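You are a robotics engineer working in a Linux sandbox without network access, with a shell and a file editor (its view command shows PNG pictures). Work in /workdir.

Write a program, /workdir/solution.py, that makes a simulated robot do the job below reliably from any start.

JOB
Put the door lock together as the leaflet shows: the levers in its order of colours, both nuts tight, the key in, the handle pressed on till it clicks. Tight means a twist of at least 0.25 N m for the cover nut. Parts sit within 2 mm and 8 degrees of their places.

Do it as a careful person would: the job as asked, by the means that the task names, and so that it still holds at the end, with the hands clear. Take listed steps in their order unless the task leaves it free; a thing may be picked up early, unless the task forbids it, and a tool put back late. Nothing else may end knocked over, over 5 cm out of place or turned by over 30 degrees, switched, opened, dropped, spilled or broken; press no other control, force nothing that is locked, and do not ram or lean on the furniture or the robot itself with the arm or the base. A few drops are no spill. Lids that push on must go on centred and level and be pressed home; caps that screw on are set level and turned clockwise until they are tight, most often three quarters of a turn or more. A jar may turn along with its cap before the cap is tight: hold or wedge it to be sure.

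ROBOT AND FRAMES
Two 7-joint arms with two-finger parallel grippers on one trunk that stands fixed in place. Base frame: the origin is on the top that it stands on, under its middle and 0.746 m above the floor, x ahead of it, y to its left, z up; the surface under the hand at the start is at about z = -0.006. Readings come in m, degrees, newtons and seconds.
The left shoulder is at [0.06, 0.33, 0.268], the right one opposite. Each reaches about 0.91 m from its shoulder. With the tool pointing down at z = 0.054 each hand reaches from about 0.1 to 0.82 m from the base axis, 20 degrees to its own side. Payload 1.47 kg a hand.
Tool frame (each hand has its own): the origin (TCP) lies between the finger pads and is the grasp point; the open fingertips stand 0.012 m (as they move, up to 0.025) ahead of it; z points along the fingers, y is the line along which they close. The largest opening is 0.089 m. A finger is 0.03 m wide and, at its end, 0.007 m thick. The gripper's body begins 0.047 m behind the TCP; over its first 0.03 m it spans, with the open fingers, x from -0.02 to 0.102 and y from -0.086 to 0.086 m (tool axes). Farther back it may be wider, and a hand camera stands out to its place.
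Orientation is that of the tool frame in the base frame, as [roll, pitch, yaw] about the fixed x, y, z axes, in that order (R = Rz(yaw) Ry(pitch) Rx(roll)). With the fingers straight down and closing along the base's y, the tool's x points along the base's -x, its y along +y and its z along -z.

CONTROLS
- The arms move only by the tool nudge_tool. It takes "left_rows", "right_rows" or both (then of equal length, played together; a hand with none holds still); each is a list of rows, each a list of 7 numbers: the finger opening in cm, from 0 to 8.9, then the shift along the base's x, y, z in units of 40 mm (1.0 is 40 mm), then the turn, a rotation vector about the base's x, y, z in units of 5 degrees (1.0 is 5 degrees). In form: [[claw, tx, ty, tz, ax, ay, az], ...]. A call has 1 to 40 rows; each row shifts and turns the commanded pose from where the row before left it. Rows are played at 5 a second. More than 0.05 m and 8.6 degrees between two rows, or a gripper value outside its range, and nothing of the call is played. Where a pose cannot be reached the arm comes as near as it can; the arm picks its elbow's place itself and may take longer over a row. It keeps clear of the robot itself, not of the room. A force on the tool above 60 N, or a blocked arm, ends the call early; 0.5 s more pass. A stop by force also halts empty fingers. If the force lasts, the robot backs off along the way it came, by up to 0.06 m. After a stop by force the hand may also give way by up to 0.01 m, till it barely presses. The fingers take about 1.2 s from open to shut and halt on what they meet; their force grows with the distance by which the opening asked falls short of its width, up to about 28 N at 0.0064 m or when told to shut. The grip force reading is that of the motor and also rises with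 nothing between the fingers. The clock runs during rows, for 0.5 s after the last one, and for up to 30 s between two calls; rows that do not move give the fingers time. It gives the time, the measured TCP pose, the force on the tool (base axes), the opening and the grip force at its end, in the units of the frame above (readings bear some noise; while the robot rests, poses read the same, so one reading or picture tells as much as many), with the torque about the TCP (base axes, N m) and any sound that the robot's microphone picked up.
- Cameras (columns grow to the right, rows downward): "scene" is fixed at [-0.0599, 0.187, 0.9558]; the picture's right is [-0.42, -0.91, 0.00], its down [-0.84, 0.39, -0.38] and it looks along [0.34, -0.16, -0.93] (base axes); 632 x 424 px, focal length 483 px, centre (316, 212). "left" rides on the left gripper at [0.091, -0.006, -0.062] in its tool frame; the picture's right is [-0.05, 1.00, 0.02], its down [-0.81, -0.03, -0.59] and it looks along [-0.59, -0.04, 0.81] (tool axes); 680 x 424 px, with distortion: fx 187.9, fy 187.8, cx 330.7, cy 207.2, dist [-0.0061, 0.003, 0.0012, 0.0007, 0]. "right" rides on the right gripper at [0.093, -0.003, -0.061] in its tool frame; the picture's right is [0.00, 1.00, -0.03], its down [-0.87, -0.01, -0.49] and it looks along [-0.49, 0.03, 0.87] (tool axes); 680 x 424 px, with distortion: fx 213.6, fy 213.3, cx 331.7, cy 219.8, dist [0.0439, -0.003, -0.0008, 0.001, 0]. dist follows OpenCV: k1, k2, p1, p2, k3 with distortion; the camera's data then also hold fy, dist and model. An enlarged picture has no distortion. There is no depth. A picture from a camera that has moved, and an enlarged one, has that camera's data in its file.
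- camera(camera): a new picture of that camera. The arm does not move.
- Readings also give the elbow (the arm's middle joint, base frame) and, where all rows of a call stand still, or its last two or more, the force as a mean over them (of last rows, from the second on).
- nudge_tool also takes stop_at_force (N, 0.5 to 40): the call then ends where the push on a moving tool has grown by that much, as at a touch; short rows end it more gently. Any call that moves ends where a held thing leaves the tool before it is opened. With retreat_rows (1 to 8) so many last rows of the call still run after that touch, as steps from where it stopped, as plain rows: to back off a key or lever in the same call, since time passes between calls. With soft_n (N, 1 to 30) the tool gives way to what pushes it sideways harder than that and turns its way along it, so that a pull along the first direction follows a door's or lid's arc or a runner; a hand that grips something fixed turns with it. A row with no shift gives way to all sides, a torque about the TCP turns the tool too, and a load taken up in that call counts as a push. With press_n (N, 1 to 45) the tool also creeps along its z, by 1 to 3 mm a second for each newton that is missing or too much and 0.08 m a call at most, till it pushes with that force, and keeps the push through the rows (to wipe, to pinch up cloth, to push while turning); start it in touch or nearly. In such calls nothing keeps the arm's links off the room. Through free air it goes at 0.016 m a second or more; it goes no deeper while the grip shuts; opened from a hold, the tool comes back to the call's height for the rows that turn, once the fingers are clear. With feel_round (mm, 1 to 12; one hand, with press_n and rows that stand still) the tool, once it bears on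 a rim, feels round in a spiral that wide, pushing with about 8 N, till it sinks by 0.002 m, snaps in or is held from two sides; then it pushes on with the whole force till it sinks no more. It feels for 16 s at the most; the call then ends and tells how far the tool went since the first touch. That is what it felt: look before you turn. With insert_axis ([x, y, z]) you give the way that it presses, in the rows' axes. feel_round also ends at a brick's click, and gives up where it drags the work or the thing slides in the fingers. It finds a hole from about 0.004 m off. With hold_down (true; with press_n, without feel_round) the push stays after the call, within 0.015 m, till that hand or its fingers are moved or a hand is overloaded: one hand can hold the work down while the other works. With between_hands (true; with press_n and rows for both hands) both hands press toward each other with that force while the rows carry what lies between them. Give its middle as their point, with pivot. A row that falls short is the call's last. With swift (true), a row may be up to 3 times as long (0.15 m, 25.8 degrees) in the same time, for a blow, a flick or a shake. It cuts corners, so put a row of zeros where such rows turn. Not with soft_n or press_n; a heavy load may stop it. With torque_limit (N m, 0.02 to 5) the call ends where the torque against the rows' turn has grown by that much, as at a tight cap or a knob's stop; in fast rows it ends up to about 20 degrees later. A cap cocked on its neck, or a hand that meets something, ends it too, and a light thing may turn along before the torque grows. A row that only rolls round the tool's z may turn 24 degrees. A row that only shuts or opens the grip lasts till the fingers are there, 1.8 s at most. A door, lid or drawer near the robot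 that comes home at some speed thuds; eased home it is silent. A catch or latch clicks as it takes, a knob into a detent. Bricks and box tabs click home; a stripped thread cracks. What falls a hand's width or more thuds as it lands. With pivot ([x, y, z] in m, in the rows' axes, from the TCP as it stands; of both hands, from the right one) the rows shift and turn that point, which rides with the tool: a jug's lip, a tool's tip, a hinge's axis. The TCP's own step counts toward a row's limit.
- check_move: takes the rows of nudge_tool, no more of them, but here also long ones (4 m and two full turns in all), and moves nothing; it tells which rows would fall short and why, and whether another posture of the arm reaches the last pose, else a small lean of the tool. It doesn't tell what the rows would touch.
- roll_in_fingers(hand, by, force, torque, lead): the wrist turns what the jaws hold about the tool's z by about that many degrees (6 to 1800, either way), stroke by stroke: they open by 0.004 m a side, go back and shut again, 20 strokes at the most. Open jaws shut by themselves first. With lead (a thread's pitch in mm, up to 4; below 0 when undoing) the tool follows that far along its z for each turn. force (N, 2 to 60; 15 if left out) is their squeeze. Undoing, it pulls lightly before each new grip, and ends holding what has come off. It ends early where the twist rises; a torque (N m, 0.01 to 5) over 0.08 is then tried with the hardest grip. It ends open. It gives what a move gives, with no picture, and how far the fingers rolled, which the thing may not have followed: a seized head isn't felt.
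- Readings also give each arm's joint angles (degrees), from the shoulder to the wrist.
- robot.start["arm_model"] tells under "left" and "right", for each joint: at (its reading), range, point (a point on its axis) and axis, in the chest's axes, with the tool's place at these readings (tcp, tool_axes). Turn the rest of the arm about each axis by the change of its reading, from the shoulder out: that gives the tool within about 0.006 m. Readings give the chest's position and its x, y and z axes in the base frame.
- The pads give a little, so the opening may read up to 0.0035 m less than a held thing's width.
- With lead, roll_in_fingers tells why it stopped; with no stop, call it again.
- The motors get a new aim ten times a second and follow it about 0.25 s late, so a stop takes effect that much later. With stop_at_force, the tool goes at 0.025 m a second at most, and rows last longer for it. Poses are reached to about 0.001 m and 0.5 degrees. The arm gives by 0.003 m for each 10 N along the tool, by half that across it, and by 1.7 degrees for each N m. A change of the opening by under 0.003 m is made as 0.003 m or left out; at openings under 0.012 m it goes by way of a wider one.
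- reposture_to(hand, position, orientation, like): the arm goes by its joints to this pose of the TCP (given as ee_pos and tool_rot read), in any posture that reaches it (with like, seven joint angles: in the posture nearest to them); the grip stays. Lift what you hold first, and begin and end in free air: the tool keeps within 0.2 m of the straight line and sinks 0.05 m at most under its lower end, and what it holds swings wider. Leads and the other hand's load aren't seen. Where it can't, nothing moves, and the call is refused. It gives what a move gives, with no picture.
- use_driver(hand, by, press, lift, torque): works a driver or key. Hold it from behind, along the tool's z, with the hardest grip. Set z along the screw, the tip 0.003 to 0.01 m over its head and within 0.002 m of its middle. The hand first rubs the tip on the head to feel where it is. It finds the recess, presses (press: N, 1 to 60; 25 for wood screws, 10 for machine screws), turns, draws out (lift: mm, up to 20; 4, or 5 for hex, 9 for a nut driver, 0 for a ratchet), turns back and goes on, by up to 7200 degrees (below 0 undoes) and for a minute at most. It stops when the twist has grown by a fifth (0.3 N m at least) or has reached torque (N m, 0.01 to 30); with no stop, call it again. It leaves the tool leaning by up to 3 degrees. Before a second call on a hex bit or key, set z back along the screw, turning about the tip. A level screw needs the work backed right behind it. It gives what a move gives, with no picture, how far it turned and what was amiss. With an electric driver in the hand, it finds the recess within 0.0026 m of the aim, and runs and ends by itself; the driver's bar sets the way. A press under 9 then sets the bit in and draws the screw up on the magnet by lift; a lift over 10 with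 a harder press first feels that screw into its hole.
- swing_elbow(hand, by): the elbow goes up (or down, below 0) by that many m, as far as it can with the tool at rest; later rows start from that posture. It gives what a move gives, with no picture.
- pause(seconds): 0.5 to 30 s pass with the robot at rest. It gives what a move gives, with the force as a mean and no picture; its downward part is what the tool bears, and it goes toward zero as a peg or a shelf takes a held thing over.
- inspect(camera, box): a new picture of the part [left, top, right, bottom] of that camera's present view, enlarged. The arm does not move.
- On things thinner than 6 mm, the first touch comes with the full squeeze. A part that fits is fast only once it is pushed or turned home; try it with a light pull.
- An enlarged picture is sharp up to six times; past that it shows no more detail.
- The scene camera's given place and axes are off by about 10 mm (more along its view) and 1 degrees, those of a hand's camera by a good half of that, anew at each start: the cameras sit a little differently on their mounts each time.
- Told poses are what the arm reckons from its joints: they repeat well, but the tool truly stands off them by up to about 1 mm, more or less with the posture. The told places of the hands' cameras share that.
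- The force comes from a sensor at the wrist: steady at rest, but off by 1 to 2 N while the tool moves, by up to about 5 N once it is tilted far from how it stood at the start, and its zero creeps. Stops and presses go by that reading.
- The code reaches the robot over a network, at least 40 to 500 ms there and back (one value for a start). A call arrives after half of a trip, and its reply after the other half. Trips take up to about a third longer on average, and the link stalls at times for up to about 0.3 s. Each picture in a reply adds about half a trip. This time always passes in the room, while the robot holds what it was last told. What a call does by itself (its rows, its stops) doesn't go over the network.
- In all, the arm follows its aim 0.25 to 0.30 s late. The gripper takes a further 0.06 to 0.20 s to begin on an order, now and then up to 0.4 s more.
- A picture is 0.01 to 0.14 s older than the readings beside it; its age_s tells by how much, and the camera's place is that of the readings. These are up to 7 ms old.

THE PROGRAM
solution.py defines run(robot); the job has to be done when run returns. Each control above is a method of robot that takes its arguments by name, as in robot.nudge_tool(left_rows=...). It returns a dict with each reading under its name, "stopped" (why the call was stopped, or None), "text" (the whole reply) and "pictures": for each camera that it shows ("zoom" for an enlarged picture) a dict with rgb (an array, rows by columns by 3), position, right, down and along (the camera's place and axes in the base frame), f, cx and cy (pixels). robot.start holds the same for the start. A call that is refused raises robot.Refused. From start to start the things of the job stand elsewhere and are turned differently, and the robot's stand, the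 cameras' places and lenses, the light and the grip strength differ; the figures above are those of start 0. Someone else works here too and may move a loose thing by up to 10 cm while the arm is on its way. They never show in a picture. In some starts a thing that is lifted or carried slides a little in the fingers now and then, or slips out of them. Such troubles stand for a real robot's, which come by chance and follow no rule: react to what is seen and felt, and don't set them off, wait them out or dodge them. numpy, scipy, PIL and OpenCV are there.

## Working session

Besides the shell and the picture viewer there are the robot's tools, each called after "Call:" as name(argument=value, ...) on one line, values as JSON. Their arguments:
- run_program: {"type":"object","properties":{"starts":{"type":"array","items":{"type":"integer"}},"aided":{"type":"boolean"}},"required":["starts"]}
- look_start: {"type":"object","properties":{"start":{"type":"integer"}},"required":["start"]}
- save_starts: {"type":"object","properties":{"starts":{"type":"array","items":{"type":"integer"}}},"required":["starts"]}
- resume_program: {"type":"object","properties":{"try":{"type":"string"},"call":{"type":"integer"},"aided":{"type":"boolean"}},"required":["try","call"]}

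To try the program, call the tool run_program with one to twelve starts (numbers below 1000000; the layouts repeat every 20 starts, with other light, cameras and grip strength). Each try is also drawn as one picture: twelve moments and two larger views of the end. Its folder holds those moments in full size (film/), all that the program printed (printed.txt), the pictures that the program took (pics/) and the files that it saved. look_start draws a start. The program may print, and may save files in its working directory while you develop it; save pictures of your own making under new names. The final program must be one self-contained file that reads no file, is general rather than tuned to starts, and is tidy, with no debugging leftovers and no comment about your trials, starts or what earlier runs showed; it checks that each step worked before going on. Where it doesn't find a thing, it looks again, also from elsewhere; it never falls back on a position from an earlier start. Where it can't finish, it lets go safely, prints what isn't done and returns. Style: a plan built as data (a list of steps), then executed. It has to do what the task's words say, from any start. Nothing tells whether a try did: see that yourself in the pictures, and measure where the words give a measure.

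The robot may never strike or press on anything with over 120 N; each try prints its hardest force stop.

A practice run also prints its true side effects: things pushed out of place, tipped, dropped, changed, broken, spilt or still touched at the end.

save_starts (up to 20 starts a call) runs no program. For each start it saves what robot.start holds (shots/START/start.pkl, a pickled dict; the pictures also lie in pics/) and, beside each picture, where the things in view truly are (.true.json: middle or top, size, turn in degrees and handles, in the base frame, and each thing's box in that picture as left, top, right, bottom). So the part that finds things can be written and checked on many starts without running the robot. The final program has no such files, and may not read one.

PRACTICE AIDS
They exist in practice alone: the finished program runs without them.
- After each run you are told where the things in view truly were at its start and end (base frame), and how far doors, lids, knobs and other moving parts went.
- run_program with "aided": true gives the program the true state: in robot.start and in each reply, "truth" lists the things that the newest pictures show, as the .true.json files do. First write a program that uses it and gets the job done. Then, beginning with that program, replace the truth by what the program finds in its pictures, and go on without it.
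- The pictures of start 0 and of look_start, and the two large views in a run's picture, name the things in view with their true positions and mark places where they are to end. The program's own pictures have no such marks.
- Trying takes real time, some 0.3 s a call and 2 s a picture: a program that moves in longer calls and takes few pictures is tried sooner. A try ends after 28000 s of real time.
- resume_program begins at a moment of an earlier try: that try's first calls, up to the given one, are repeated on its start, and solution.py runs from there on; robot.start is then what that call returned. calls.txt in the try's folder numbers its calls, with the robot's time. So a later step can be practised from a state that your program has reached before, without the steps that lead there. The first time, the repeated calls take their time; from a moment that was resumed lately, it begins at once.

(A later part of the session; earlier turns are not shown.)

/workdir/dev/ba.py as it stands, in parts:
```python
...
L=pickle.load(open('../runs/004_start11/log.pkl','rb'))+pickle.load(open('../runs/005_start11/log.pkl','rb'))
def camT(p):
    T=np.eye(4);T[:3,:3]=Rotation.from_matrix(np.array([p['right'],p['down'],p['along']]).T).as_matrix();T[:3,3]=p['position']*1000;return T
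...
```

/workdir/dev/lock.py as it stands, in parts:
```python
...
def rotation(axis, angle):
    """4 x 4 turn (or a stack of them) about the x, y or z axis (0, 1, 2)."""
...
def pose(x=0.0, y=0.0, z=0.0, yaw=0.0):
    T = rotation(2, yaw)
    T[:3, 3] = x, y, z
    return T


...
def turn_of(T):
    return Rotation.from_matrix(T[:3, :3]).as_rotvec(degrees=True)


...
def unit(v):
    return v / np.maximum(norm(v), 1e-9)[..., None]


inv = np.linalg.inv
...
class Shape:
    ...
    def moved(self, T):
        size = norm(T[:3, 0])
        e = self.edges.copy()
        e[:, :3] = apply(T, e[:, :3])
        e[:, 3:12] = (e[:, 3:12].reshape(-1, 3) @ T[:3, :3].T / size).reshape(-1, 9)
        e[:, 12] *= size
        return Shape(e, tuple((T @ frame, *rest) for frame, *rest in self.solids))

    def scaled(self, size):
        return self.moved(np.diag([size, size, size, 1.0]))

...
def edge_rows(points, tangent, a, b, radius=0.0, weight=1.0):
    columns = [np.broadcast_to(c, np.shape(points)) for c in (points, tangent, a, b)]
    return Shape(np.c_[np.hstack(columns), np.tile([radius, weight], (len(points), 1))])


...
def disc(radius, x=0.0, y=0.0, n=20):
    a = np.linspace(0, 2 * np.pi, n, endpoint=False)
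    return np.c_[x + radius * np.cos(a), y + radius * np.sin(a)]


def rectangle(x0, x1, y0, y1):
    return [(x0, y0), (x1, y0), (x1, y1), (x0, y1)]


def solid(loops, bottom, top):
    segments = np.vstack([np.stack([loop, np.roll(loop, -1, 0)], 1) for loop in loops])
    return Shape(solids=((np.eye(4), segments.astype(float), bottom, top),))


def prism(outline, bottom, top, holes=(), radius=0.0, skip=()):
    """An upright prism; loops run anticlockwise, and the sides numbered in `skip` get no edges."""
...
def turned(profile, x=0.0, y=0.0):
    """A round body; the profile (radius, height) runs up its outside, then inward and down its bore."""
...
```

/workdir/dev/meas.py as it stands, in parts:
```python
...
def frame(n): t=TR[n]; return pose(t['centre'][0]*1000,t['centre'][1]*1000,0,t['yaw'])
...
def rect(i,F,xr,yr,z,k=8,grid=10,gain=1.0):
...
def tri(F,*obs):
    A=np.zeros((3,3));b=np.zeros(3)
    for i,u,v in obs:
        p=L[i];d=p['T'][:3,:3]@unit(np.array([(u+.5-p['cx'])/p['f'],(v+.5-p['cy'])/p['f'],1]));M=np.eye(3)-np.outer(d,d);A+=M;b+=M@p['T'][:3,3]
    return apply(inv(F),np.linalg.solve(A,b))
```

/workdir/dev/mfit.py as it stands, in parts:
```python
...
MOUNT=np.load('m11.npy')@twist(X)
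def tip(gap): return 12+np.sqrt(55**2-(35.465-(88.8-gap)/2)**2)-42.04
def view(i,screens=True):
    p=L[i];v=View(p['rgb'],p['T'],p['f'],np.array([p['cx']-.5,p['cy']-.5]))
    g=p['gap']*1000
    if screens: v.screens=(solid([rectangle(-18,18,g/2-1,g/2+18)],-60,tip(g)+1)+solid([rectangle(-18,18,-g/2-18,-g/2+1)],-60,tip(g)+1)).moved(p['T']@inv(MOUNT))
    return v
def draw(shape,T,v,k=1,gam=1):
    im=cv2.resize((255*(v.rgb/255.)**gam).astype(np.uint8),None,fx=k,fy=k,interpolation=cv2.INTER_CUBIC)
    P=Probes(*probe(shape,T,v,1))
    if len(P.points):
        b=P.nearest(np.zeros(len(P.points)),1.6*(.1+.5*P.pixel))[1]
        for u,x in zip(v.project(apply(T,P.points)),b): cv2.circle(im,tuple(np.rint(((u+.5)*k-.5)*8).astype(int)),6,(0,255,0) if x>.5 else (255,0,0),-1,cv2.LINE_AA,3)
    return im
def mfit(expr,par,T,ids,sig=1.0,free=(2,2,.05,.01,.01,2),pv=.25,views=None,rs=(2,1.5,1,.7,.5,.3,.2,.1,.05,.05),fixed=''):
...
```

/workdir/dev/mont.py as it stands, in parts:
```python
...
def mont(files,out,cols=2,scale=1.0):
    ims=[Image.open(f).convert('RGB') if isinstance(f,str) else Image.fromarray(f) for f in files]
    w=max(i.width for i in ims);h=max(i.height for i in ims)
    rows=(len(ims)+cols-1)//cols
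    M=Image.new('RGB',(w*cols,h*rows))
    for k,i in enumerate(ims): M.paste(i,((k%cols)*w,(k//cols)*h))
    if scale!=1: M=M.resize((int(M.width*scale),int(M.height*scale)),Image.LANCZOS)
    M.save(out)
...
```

View /workdir/dev/a.png

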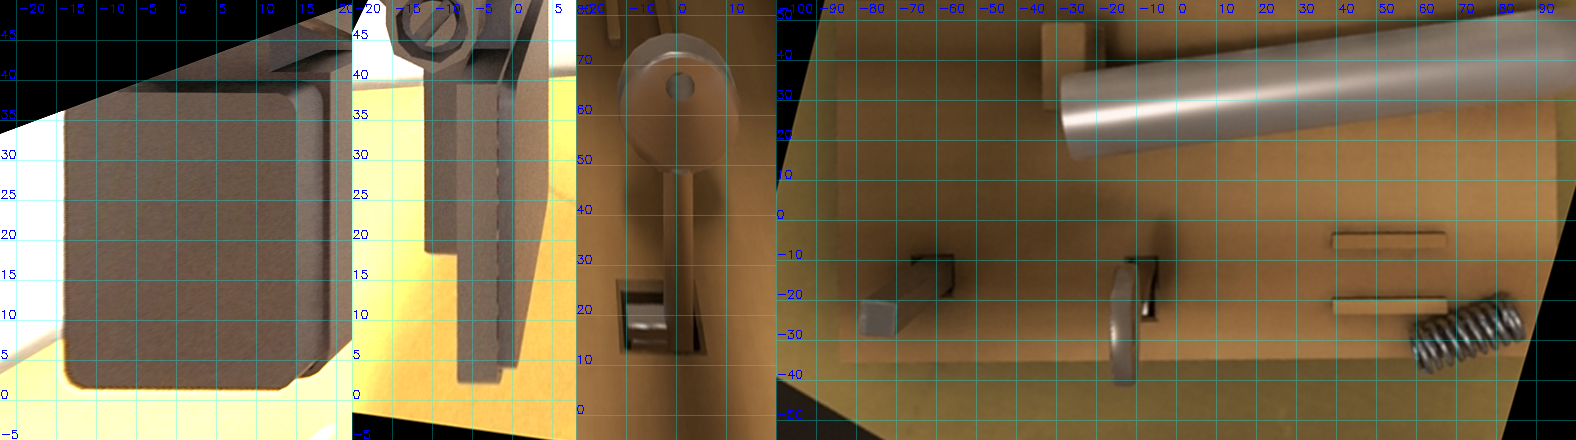

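```bash
cd /workdir/dev; export OMP_NUM_THREADS=1; cat > m3.py <<'E'
from mfit import *
import mfit as MF
out=[]
def rounded(x0,x1,y0,y1,r,n=4):
    return np.vstack([np.c_[x+r*np.cos(a),y+r*np.sin(a)] for k,(x,y) in enumerate([(x1-r,y1-r),(x0+r,y1-r),(x0+r,y0+r),(x1-r,y0+r)]) for a in [np.radians(90*k+np.linspace(0,90,n))]])
MF.rounded=rounded
R=(.6,.4,.3,.2,.2,.1,.1,.05,.05,0,0)
for ids in ([0,1,64,65,76,77],[66,67],[68,69],[70,71]):
    V=[view(i,False) for i in ids]
    for v in V: v.camera=MOUNT.copy()
    g=L[ids[0]]['gap']*1000
    S,T,V=mfit('''(lambda f:f+f.moved(pose(yaw=180)))((prism(rounded(-pw,pw,p0,p1,pr),0,pt)+prism(np.r_[rounded(-w,w,0,99,r)[8:],[(w,l),(-w,l)]],pt,t)+box(-bw,bw,b0,45,t,bt)).moved(pose(0,%f,%f)@rotation(0,-90)))'''%(g/2,tip(g)),
    'pw=14.7 p0=1.2 p1=38.5 pr=3 pt=2.1 w=16 r=4 l=39.6 t=7 bw=12 b0=20 bt=12',np.eye(4),None,views=V,rs=R,free=(1,1,1,.5,.5,.5),pv=.001)
    if ids[0] in (0,70): out.append(draw(S,T,V[0],gam=.5))
s=.978
def go(n,expr,par,ids,T,show=(0,),k=1,**kw):
    print(n);S,T,V=mfit('('+expr+').scaled(.978)',par,T,ids,**(dict(rs=(1.5,1)+R,free=(2,2,.1,.01,.01,2))|kw))
    for i in show: out.append(draw(S,T,V[i],k,gam=.8))
    return T
A=go('stand','''prism(rectangle(-l,l,-w,w),0,H,[rectangle(sx-a,sx+a,sy-a,sy+a),rectangle(k0,k1,k2,k3)])+box(r0,r1,r2,r3,H,rh)+box(r0,r1,r4,r5,H,rh)+box(b0,b1,b2,b3,H,bh)''',
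 'l=91.7 w=41 H=20.4 sx=-67.5 sy=-19 a=5.3 k0=-18 k1=-10 k2=-31 k3=-14 r0=35 r1=64 r2=-28.5 r3=-24.6 r4=-12.5 r5=-8.7 rh=23 b0=-34.5 b1=-24.5 b2=19 b3=38 bh=50',[59,60,100,101,102,43,47,51,96,97,98],pose(500,-490,0,-80)@pose(5,5),show=(2,),sig=2,rs=(2.5,2,1.5,1)+R)
B=go('spindle','box(-a,a,-a,a,0,H,rr)+solid([rectangle(-30,30,-30,30),rectangle(-5.3,5.3,-5.3,5.3)],-1,17.4)','a=3.85 H=56.2 rr=.6',[43,44,45,96],frame('square spindle')@pose(z=3),free=(2,2,.1,1,1,2),show=())
C=go('key','''rod((0,0,19),(0,0,45),r)+turned([(R1,-t),(R0,-t0),(R0,t0),(R1,t)]).moved(pose(0,0,bz)@rotation(1,90))+box(-bw,bw,-bl,-2,b0,b1,.3)+solid([rectangle(-30,30,-30,30),rectangle(-4,4,-12.5,4.5)],-1,17.4)''','r=3.1 R0=12.2 R1=11.3 t=2.3 t0=1.3 bz=60.9 bw=1.7 bl=11 b0=5 b1=16.5',[47,48,49,97],frame('door key')@pose(z=3),free=(2,2,.1,1,1,2))
D=go('spring','turned([(R0,-l),(R0,l)]).moved(rotation(1,90))','R0=5.7 l=13.5',[51,52,53,98],frame('coil spring')@pose(z=25.6),free=(2,2,.5,.01,.1,2))
for x in (B,C,D): print((inv(A)@x)[:3,3]/s,turn_of(inv(A)@x))
out.append(L[102]['rgb'])
mont(out,'a.png',3,.9)
E
python3 m3.py
```

```text
pw=14.57 p0=1.84 p1=39.13 pr=2.67 pt=2.17 w=15.58 r=4.18 l=40.25 t=7.17 bw=9.18 b0=19.75 bt=12.96
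 scores [0.77 0.72 0.79 0.8  0.77 0.72] view shift rms [0. 0. 0.] pose [ 0.491 -0.037  0.531] [-0.012 -0.229  0.088]
pw=14.64 p0=1.27 p1=38.71 pr=2.79 pt=2.06 w=15.82 r=3.79 l=39.88 t=7.05 bw=10.39 b0=19.95 bt=12.65
 scores [0.67 0.64] view shift rms [0. 0. 0.] pose [ 0.157 -0.043  0.297] [-0.06  -0.222  0.043]
pw=14.58 p0=1.35 p1=38.59 pr=2.85 pt=2.02 w=15.76 r=3.89 l=39.76 t=6.98 bw=10.83 b0=19.70 bt=12.52
 scores [0.68 0.68] view shift rms [0. 0. 0.] pose [ 0.666 -0.075 -0.127] [-0.028 -0.181 -0.037]
pw=14.60 p0=1.43 p1=38.87 pr=2.93 pt=1.97 w=15.85 r=4.04 l=40.03 t=7.01 bw=11.20 b0=19.70 bt=12.77
 scores [0.62 0.62] view shift rms [0. 0. 0.] pose [ 0.103 -0.03   0.44 ] [-0.004 -0.17  -0.01 ]
stand
l=91.79 w=40.41 H=20.70 sx=-67.60 sy=-18.33 a=5.58 k0=-18.55 k1=-10.97 k2=-30.63 k3=-13.79 r0=33.98 r1=62.69 r2=-28.33 r3=-24.67 r4=-11.85 r5=-8.35 rh=23.66 b0=-33.23 b1=-23.79 b2=20.79 b3=39.08 bh=52.88
 scores [0.49 0.52 0.55 0.45 0.66 0.7  0.5  0.87 0.68 0.49 0.87] view shift rms [0.139 0.115 0.153] pose [ 505.549 -494.41     0.262] [  0.002   0.002 -79.478]
spindle
a=3.84 H=56.71 rr=0.69
 scores [0.79 0.85 0.83 0.9 ] view shift rms [0.177 0.062 0.057] pose [ 475.885 -432.493    3.027] [  -0.233    0.35  -173.256]
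key
r=2.86 R0=11.81 R1=11.74 t=2.07 t0=2.05 bz=61.18 bw=1.50 bl=11.25 b0=5.00 b1=17.51
 scores [0.61 0.7  0.77 0.68] view shift rms [0.078 0.128 0.025] pose [ 485.247 -483.52     3.118] [  0.176   0.13  -79.15 ]
spring
R0=5.65 l=13.47
 scores [0.48 0.51 0.43 0.44] view shift rms [0.122 0.128 0.079] pose [ 486.16  -565.09    25.699] [ -0.021   0.012 119.792]
[-67.784 -18.26    2.825] [ -0.297   0.087 -93.779]
[-14.74  -18.376   2.92 ] [0.048 0.194 0.328]
[ 67.433 -32.689  26.013] [   0.031    0.003 -160.73 ]
```

View /workdir/dev/a.png

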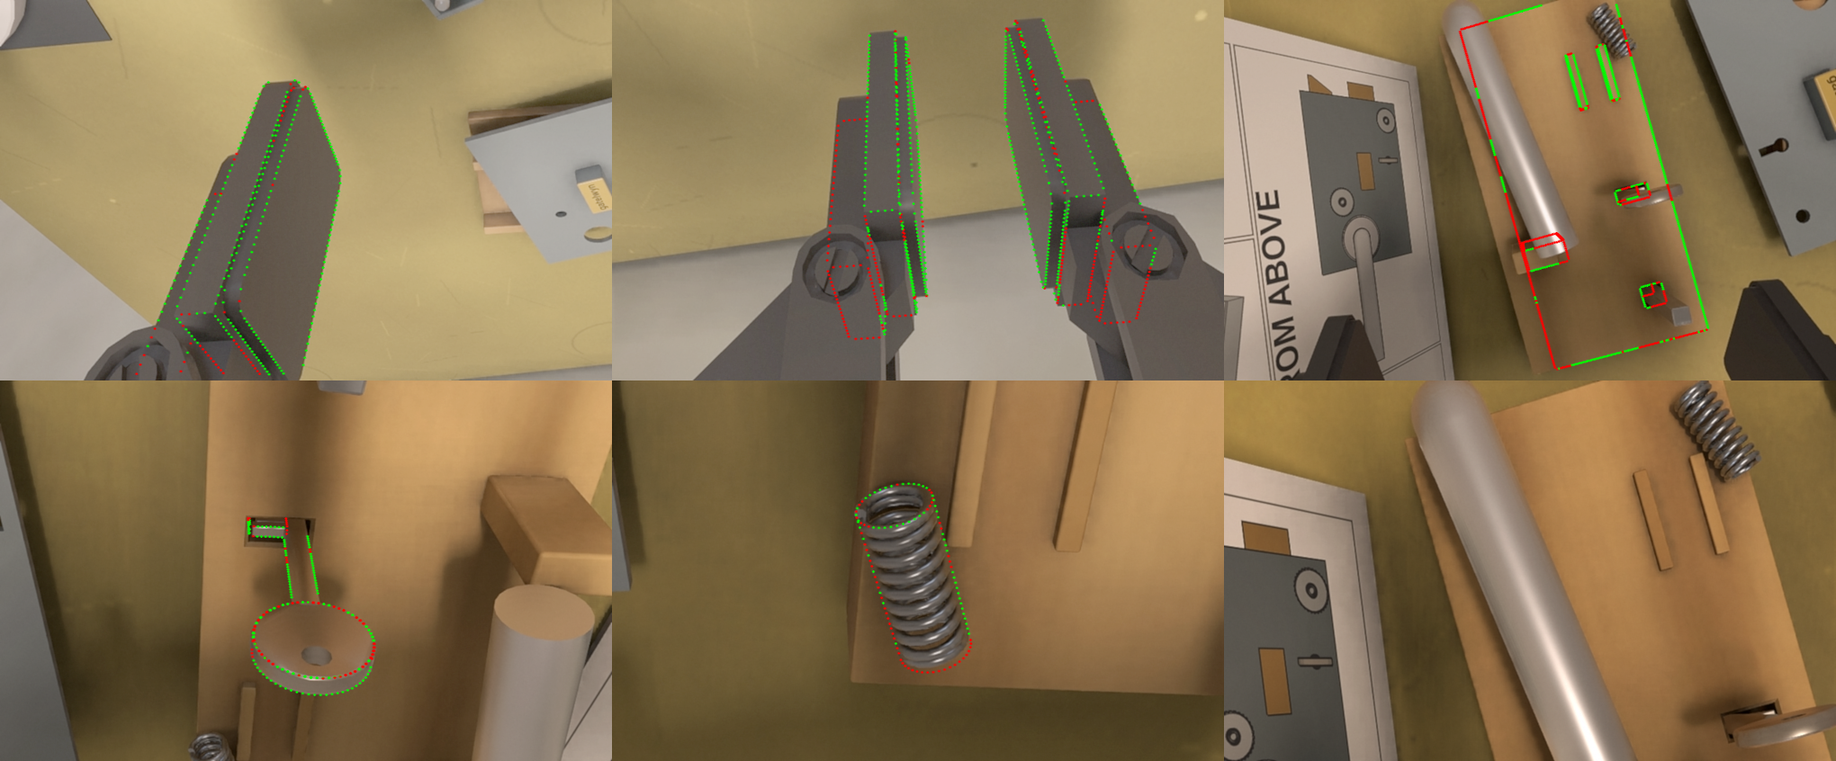

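```bash
cd /workdir/dev; export OMP_NUM_THREADS=1; cat > m3.py <<'E'
from mfit import *
import mfit as MF
out=[]
def tube(path,r):
    path=np.array(path,float);t=unit(np.gradient(path,axis=0))
    return edge_rows(path,t,0,0,r)+edge_rows(path,-t,0,0,r)
MF.tube=tube
R=(.6,.4,.3,.2,.2,.1,.1,.05,.05,0,0)
s=.978
def go(n,expr,par,ids,T,show=(0,),k=1,**kw):
    print(n);S,T,V=mfit('('+expr+').scaled(.978)',par,T,ids,**(dict(rs=(1.5,1)+R,free=(2,2,.1,.01,.01,2))|kw))
    for i in show: out.append(draw(S,T,V[i],k,gam=.8))
    return T
A=pose(505.549,-494.41,0.2,-79.478)
print(tri(A,(100,1053-680,277),(60,397,288)),tri(A,(100,945-680,22),(60,176,82)))
H=go('handle','''turned([(R0,0),(R0,h0),(r,h1)])+rod((0,0,h1),(0,0,H-b),r)+tube([(b*np.cos(a)-b,0,H-b+b*np.sin(a)) for a in np.linspace(0,np.pi/2,20)],r)+rod((-b,0,H),(-l,0,H),r)+turned([(r,l-10),(r,l)]).moved(pose(z=H)@rotation(1,-90))+solid([disc(r-.2)],0,l).moved(pose(z=H)@rotation(1,-90))+solid([disc(r-.2)],0,H)''',
 'R0=10.5 h0=17 h1=18 r=9 H=42 b=12 l=107',[59,60,100,102,47,48],A@pose(81,33,20.2,6),show=(1,2),sig=3,rs=(3,3,2.5,2,2,1.5,1)+R,free=(4,4,.1,.3,.3,3))
print((inv(A)@H)[:3,3],turn_of(inv(A)@H))
go('stand','''prism(rectangle(-l,l,-w,w2),0,H,[rectangle(-73.2,-62,-23.9,-12.7),rectangle(-18.5,-11,-30.6,-13.8)])+box(34,62.7,-28.3,-24.7,H,23.7)+box(34,62.7,-11.9,-8.3,H,23.7)+box(b0,b1,b2,b3,H,bh)''',
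 'l=91.79 w=40.41 w2=46 H=20.70 b0=-33.23 b1=-23.79 b2=23 b3=43 bh=52.88',[59,60,100,101,102,43,47,51,96,97,98],A,show=(2,),sig=2,rs=(2,1.5,1)+R,free=(.01,.01,.01,.01,.01,.01))
go('key','''rod((0,0,19),(0,0,47),r)+prism(disc(R0,n=60),-t,t,radius=rr).moved(pose(0,0,bz)@rotation(1,90))+box(-1.5,1.5,-11.25,-2,5,17.5,.3)+solid([rectangle(-30,30,-30,30),rectangle(-4,4,-12.5,4.5)],-1,17.4)''','r=2.9 R0=12.2 t=2.1 bz=61.1 rr=1',[47,48,49,97],frame('door key')@pose(z=3),free=(2,2,.1,1,1,2),show=(),rs=R)
F=pose(486.16,-565.09,0,119.79)
out.append(rect(98,F,(-20,20),(-12,12),25.7,17,5,gain=1.4))
mont(out,'a.png',2,.9)
E
python3 m3.py
```

```text
[-24.874  23.318  67.007] [78.822 36.521 57.622]
handle
R0=9.20 h0=14.40 h1=23.42 r=8.94 H=43.69 b=9.09 l=106.73
 scores [0.79 0.76 0.83 0.87 0.82 0.85] view shift rms [0.02  0.066 0.094] pose [ 556.429 -564.529   20.522] [  0.319   0.206 -72.211]
[78.232 37.22  20.322] [0.106 0.339 7.266]
stand
l=91.82 w=40.43 w2=45.51 H=20.68 b0=-32.75 b1=-23.31 b2=22.95 b3=44.39 bh=55.80
 scores [0.53 0.5  0.55 0.47 0.63 0.75 0.56 0.86 0.77 0.56 0.86] view shift rms [0.124 0.113 0.128] pose [ 505.551 -494.409    0.198] [  0.003   0.003 -79.479]
key
r=2.86 R0=12.13 t=2.31 bz=61.22 rr=1.11
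 scores [0.72 0.72 0.79 0.77] view shift rms [0.093 0.08  0.025] pose [ 485.351 -483.59     3.093] [  0.194   0.09  -79.402]
```

View /workdir/dev/a.png

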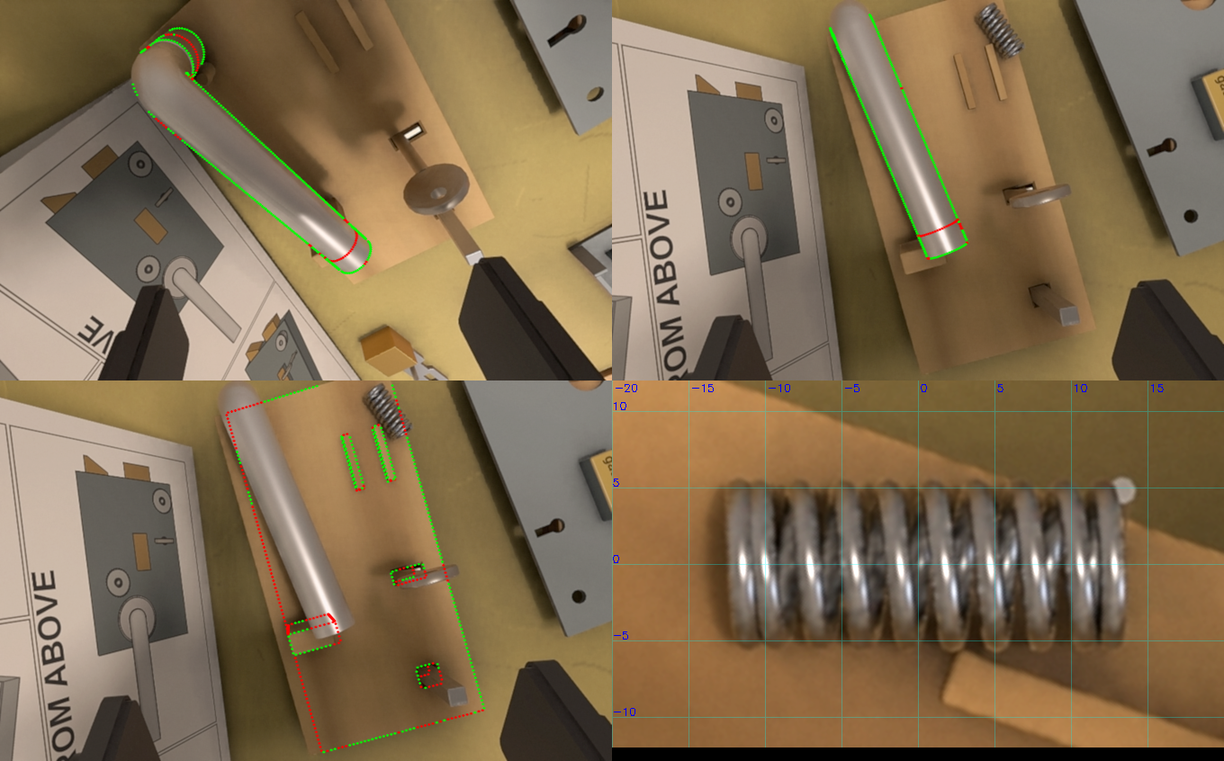

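```bash
cd /workdir/dev; python3 -c "
from ba import *
M=np.load('m11.npy')
for i in list(range(76,81))+list(range(103,119))+list(range(64,68)):
    p=L[i];D=inv(np.r_[np.c_[p['R'],p['P']*1000],[[0,0,0,1]]])@camT(p)@inv(M);print(i,D[:3,3].round(2),turn_of(D).round(2),p['age_s'],p['position'])
"; sed -n 1,8p ../runs/005_start11/calls.txt
```

```text
76 [-0.22 -0.03 -0.05] [-0.02 -0.01  0.1 ] 0.024 [ 0.346 -0.212  0.208]
77 [-0.22  0.07 -0.06] [-0.02 -0.01  0.1 ] 0.02 [ 0.346 -0.212  0.208]
78 [-0.22  0.28  0.09] [ 0.    0.02 -0.07] 0.035 [ 0.335 -0.293  0.22 ]
79 [-0.27  0.31  0.17] [ 0.    0.02 -0.09] 0.051 [ 0.335 -0.293  0.22 ]
80 [-0.27  0.3   0.17] [ 0.    0.02 -0.09] 0.02 [ 0.335 -0.293  0.22 ]
103 [ 0.52 -0.36 -0.26] [-0.1  -0.15  0.11] 0.046 [ 0.367 -0.374  0.158]
104 [ 0.55 -0.44 -0.26] [-0.11 -0.15  0.11] 0.025 [ 0.367 -0.374  0.158]
105 [ 0.55 -0.44 -0.26] [-0.11 -0.15  0.11] 0.037 [ 0.367 -0.374  0.158]
106 [ 0.56 -0.43 -0.26] [-0.11 -0.14  0.11] 0.02 [ 0.367 -0.374  0.158]
107 [-0.02  0.13 -0.19] [0.02 0.04 0.04] 0.028 [ 0.41  -0.257  0.158]
108 [ 0.07  0.14 -0.19] [0.02 0.04 0.06] 0.023 [ 0.41  -0.257  0.158]
109 [-0.02  0.1  -0.19] [0.02 0.04 0.06] 0.046 [ 0.41  -0.257  0.158]
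110 [ 0.08  0.14 -0.19] [0.02 0.04 0.06] 0.031 [ 0.41  -0.257  0.158]
111 [0.05 0.01 0.  ] [-0.01 -0.03  0.1 ] 0.032 [ 0.293 -0.214  0.158]
112 [ 0.05 -0.04  0.01] [-0.01 -0.03  0.13] 0.035 [ 0.293 -0.214  0.158]
113 [ 0.05 -0.04  0.01] [-0.01 -0.02  0.13] 0.031 [ 0.293 -0.214  0.158]
114 [ 0.05 -0.04  0.01] [-0.01 -0.03  0.13] 0.026 [ 0.293 -0.214  0.158]
115 [ 0.08 -0.04  0.09] [-0.02  0.05 -0.02] 0.035 [ 0.25  -0.331  0.157]
116 [-0.01 -0.06 -0.01] [-0.01  0.05 -0.04] 0.041 [ 0.25  -0.331  0.157]
117 [-0.01 -0.06 -0.01] [-0.01  0.04 -0.04] 0.023 [ 0.25  -0.331  0.157]
118 [-0.01 -0.06 -0.01] [-0.01  0.05 -0.04] 0.039 [ 0.25  -0.331  0.157]
64 [ 0.18 -0.11 -0.19] [-0.01 -0.01  0.01] 0.023 [ 0.396 -0.532  0.178]
65 [ 0.08 -0.12 -0.19] [-0.01 -0.01  0.01] 0.049 [ 0.396 -0.532  0.178]
66 [-0.11 -0.33 -0.21] [ 0.01 -0.    0.01] 0.048 [ 0.396 -0.532  0.177]
67 [-0.11 -0.34 -0.21] [ 0.01 -0.    0.02] 0.021 [ 0.396 -0.532  0.177]
1 1.9 s reposture_to
2 7.4 s reposture_to
3 7.9 s inspect
4 8.5 s inspect
5 14.2 s reposture_to
6 14.6 s inspect
7 15.1 s inspect
8 15.7 s inspect
```

```bash
cd /workdir && ls -la . src dev runs && cat build.sh && cat solution.py
```

```text
.:
total 44
drwxr-xr-x  8 agent agent 4096 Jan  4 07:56 .
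drwxr-xr-x 22 root  root  4096 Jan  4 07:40 ..
-rwxr-xr-x  1 agent agent  281 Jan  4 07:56 build.sh
drwxr-xr-x  3 agent agent 4096 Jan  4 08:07 dev
drwxr-xr-x  2 agent agent 4096 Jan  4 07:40 pics
drwxr-xr-x  6 agent agent 4096 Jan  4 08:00 runs
drwxr-xr-x 22 agent agent 4096 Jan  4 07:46 shots
-rw-r--r--  1 agent agent 3084 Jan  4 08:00 solution.py
drwxr-xr-x  2 agent agent 4096 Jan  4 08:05 src
drwxr-xr-x  3 agent agent 4096 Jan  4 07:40 start0

dev:
total 12700
drwxr-xr-x 3 agent agent    4096 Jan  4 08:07 .
drwxr-xr-x 8 agent agent    4096 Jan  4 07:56 ..
drwxr-xr-x 2 agent agent    4096 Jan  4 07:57 __pycache__
-rw-r--r-- 1 agent agent 1075055 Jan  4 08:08 a.png
-rw-r--r-- 1 agent agent 2403654 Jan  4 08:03 b.png
-rw-r--r-- 1 agent agent    2052 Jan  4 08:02 ba.py
-rw-r--r-- 1 agent agent    1263 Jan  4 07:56 kin0.py
-rw-r--r-- 1 agent agent    3130 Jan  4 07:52 lib0.py
-rw-r--r-- 1 agent agent   18109 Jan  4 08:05 lock.py
-rw-r--r-- 1 agent agent 2406996 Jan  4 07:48 m0.png
-rw-r--r-- 1 agent agent    1419 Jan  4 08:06 m1.py
-rw-r--r-- 1 agent agent     790 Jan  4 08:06 m1.txt
-rw-r--r-- 1 agent agent     256 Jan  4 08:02 m11.npy
-rw-r--r-- 1 agent agent 2240695 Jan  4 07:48 m12.png
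-rw-r--r-- 1 agent agent 2436201 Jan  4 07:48 m18.png
-rw-r--r-- 1 agent agent    3083 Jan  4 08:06 m2.py
-rw-r--r-- 1 agent agent    1919 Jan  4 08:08 m3.py
-rw-r--r-- 1 agent agent 2336135 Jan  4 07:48 m6.png
-rw-r--r-- 1 agent agent    1525 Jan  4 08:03 meas.py
-rw-r--r-- 1 agent agent    3021 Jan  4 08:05 mfit.py
-rw-r--r-- 1 agent agent     578 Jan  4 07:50 mont.py
-rw-r--r-- 1 agent agent    1146 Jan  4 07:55 ortho0.py
-rw-r--r-- 1 agent agent     788 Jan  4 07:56 sph.py
-rw-r--r-- 1 agent agent     290 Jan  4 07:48 tr.py
-rw-r--r-- 1 agent agent     176 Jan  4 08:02 x11.npy

runs:
total 24
drwxr-xr-x 6 agent agent 4096 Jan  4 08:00 .
drwxr-xr-x 8 agent agent 4096 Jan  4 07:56 ..
drwxr-xr-x 4 agent agent 4096 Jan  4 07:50 002_start0
drwxr-xr-x 4 agent agent 4096 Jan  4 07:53 003_start0
drwxr-xr-x 4 agent agent 4096 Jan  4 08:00 004_start11
drwxr-xr-x 4 agent agent 4096 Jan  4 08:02 005_start11

src:
total 32
drwxr-xr-x 2 agent agent 4096 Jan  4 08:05 .
drwxr-xr-x 8 agent agent 4096 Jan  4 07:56 ..
-rw-r--r-- 1 agent agent 1730 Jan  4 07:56 10_geometry.py
-rw-r--r-- 1 agent agent 3699 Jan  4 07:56 20_kinematics.py
-rw-r--r-- 1 agent agent 6571 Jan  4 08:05 30_shapes.py
-rw-r--r-- 1 agent agent 6103 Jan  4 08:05 40_vision.py
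#!/bin/bash
# concatenates src/*.py into dev/lock.py; with "final" also into solution.py
cd /workdir
python3 - <<'P'
import glob
open('dev/lock.py','w').write('\n\n'.join(open(f).read() for f in sorted(glob.glob('src/*.py'))))
P
[ "$1" = final ] && cp dev/lock.py solution.py
true
import sys; sys.path.insert(0,'/workdir/dev')
from lib0 import *
import lock as L
def run(robot):
    b=B(robot)
    def go(h,pos,yaw,tilt=0):
        T=np.eye(4);T[:3,:3]=down(yaw,tilt);T[:3,3]=np.array(pos)*1000
        Q=L.postures(h,T,1)
        if not len(Q): print('no ik',pos,yaw); return False
        q=Q[np.argmin(Q[:,2]**2+Q[:,4]**2)]
        if abs(q[2])+abs(q[4])>90: print('odd',pos,yaw); return False
        t=time.time();t0=b.st['time_s']
        try: r=b.call('reposture_to',hand=h,position=[float(x) for x in pos],orientation=[float(x) for x in Rot.from_matrix(T[:3,:3]).as_euler('xyz',degrees=True)],like=[float(x) for x in q*L.JOINT_SIGN[h]])
        except robot.Refused as e: print('refused',pos,yaw,e); return False
        P,R=b.pose(h)
        print(h,'dt %.1f rt %.1f'%(r['time_s']-t0,time.time()-t),np.round((P-pos)*1000,1),np.round(np.array(r[h+'_joint angles'])*L.JOINT_SIGN[h]-q),[x for x in b.extra(r) if 'allow' not in x])
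        return True
    go('left',[.36,.3,.3],-120)
    h='right'
    def fingers(tag):
        for y in (-1,1):
            P,R=b.pose(h); b.zoom(h,P+R@[0,y*b.st[h+'_finger_gap']/2,0],3,tag)
    go(h,[.35,-.3,.15],90); fingers('fing')
    things={t['name']:t for t in robot.start['truth']}
    z0=things['lock case']['foot_top_z'][0]
    things['handle']=dict(centre=[.535,-.49,z0+.04],size=[.15,.02,.02])
    for n,t in things.items():
        if 'lever' in n and 'red' not in n: 
            c=np.array(t['centre'])
            go(h,c+[0,0,.17]-down(120,33)@[.088,0,-.057],120,33); b.zoom(h,c,5,n+' top'); continue
        Y=-90 if t['centre'][1]<-.2 else 120
        c=np.array(t['centre']);sz=max(t['size'])*1.15
        for yaw in ():
            if yaw==0 and c[0]>.42: 
                if c[1]<-.4 or c[1]>-.05: yaw=-45 if c[1]<-.4 else 60
                else: yaw=-150
            if go(h,[c[0],c[1],max(z0+.09,c[2]+.075)],yaw): b.zoom(h,c,np.clip(424/210*.16/sz,1.3,6),n+' %d'%yaw)
        if go(h,c+[0,0,.2]-down(Y,33)@[.088,0,-.057],Y,33):
            b.zoom(h,c,np.clip(424/210*.2/sz,1.3,6),n+' top')
            if sz>.1:
                a=np.radians(t.get('yaw',-80))
                for s in (-1,1): b.zoom(h,c+s*sz/4.5*np.array([np.cos(a),np.sin(a),0]),4.2,n+' top%d'%s)
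    c=np.array(things['lock case']['centre'])
    for yaw in (-68,22,112,-158):
        if go(h,[c[0],c[1],.1],yaw):
            for dx,dy in ((-.04,.02),(.04,.025),(.04,-.025),(-.01,0)): b.zoom(h,c+Rz(-68)@[dx,dy,-.005],4,'case part')
    go(h,[.4,-.62,.12],90)
    rng=np.random.default_rng(0)
    C=b.pose(h)[0].copy()
    for k in range(30):
        d=rng.normal(size=3)*(.0003 if k<10 else .001 if k<20 else .005)
        if k%10==0: d*=0
        C+=d
        r=b.call('nudge_tool',right_rows=[[8.9,*map(float,d/.04),0,0,0]]);print(r['time_s'],np.round(d*1000,1),np.round((np.array(r['right_ee_pos'])-C)*1000,1),r['right_tool_rot'])
    for g in (3,3.1,3.2,2.9,2.5,2.45,1.2,1.1,.8,.5,.9,1.3):
        r=b.call('nudge_tool',right_rows=[[g,0,0,0,0,0,0]]); print(g,r['time_s'],r['right_finger_gap'],r['right_finger_force'])
    b.save()
```

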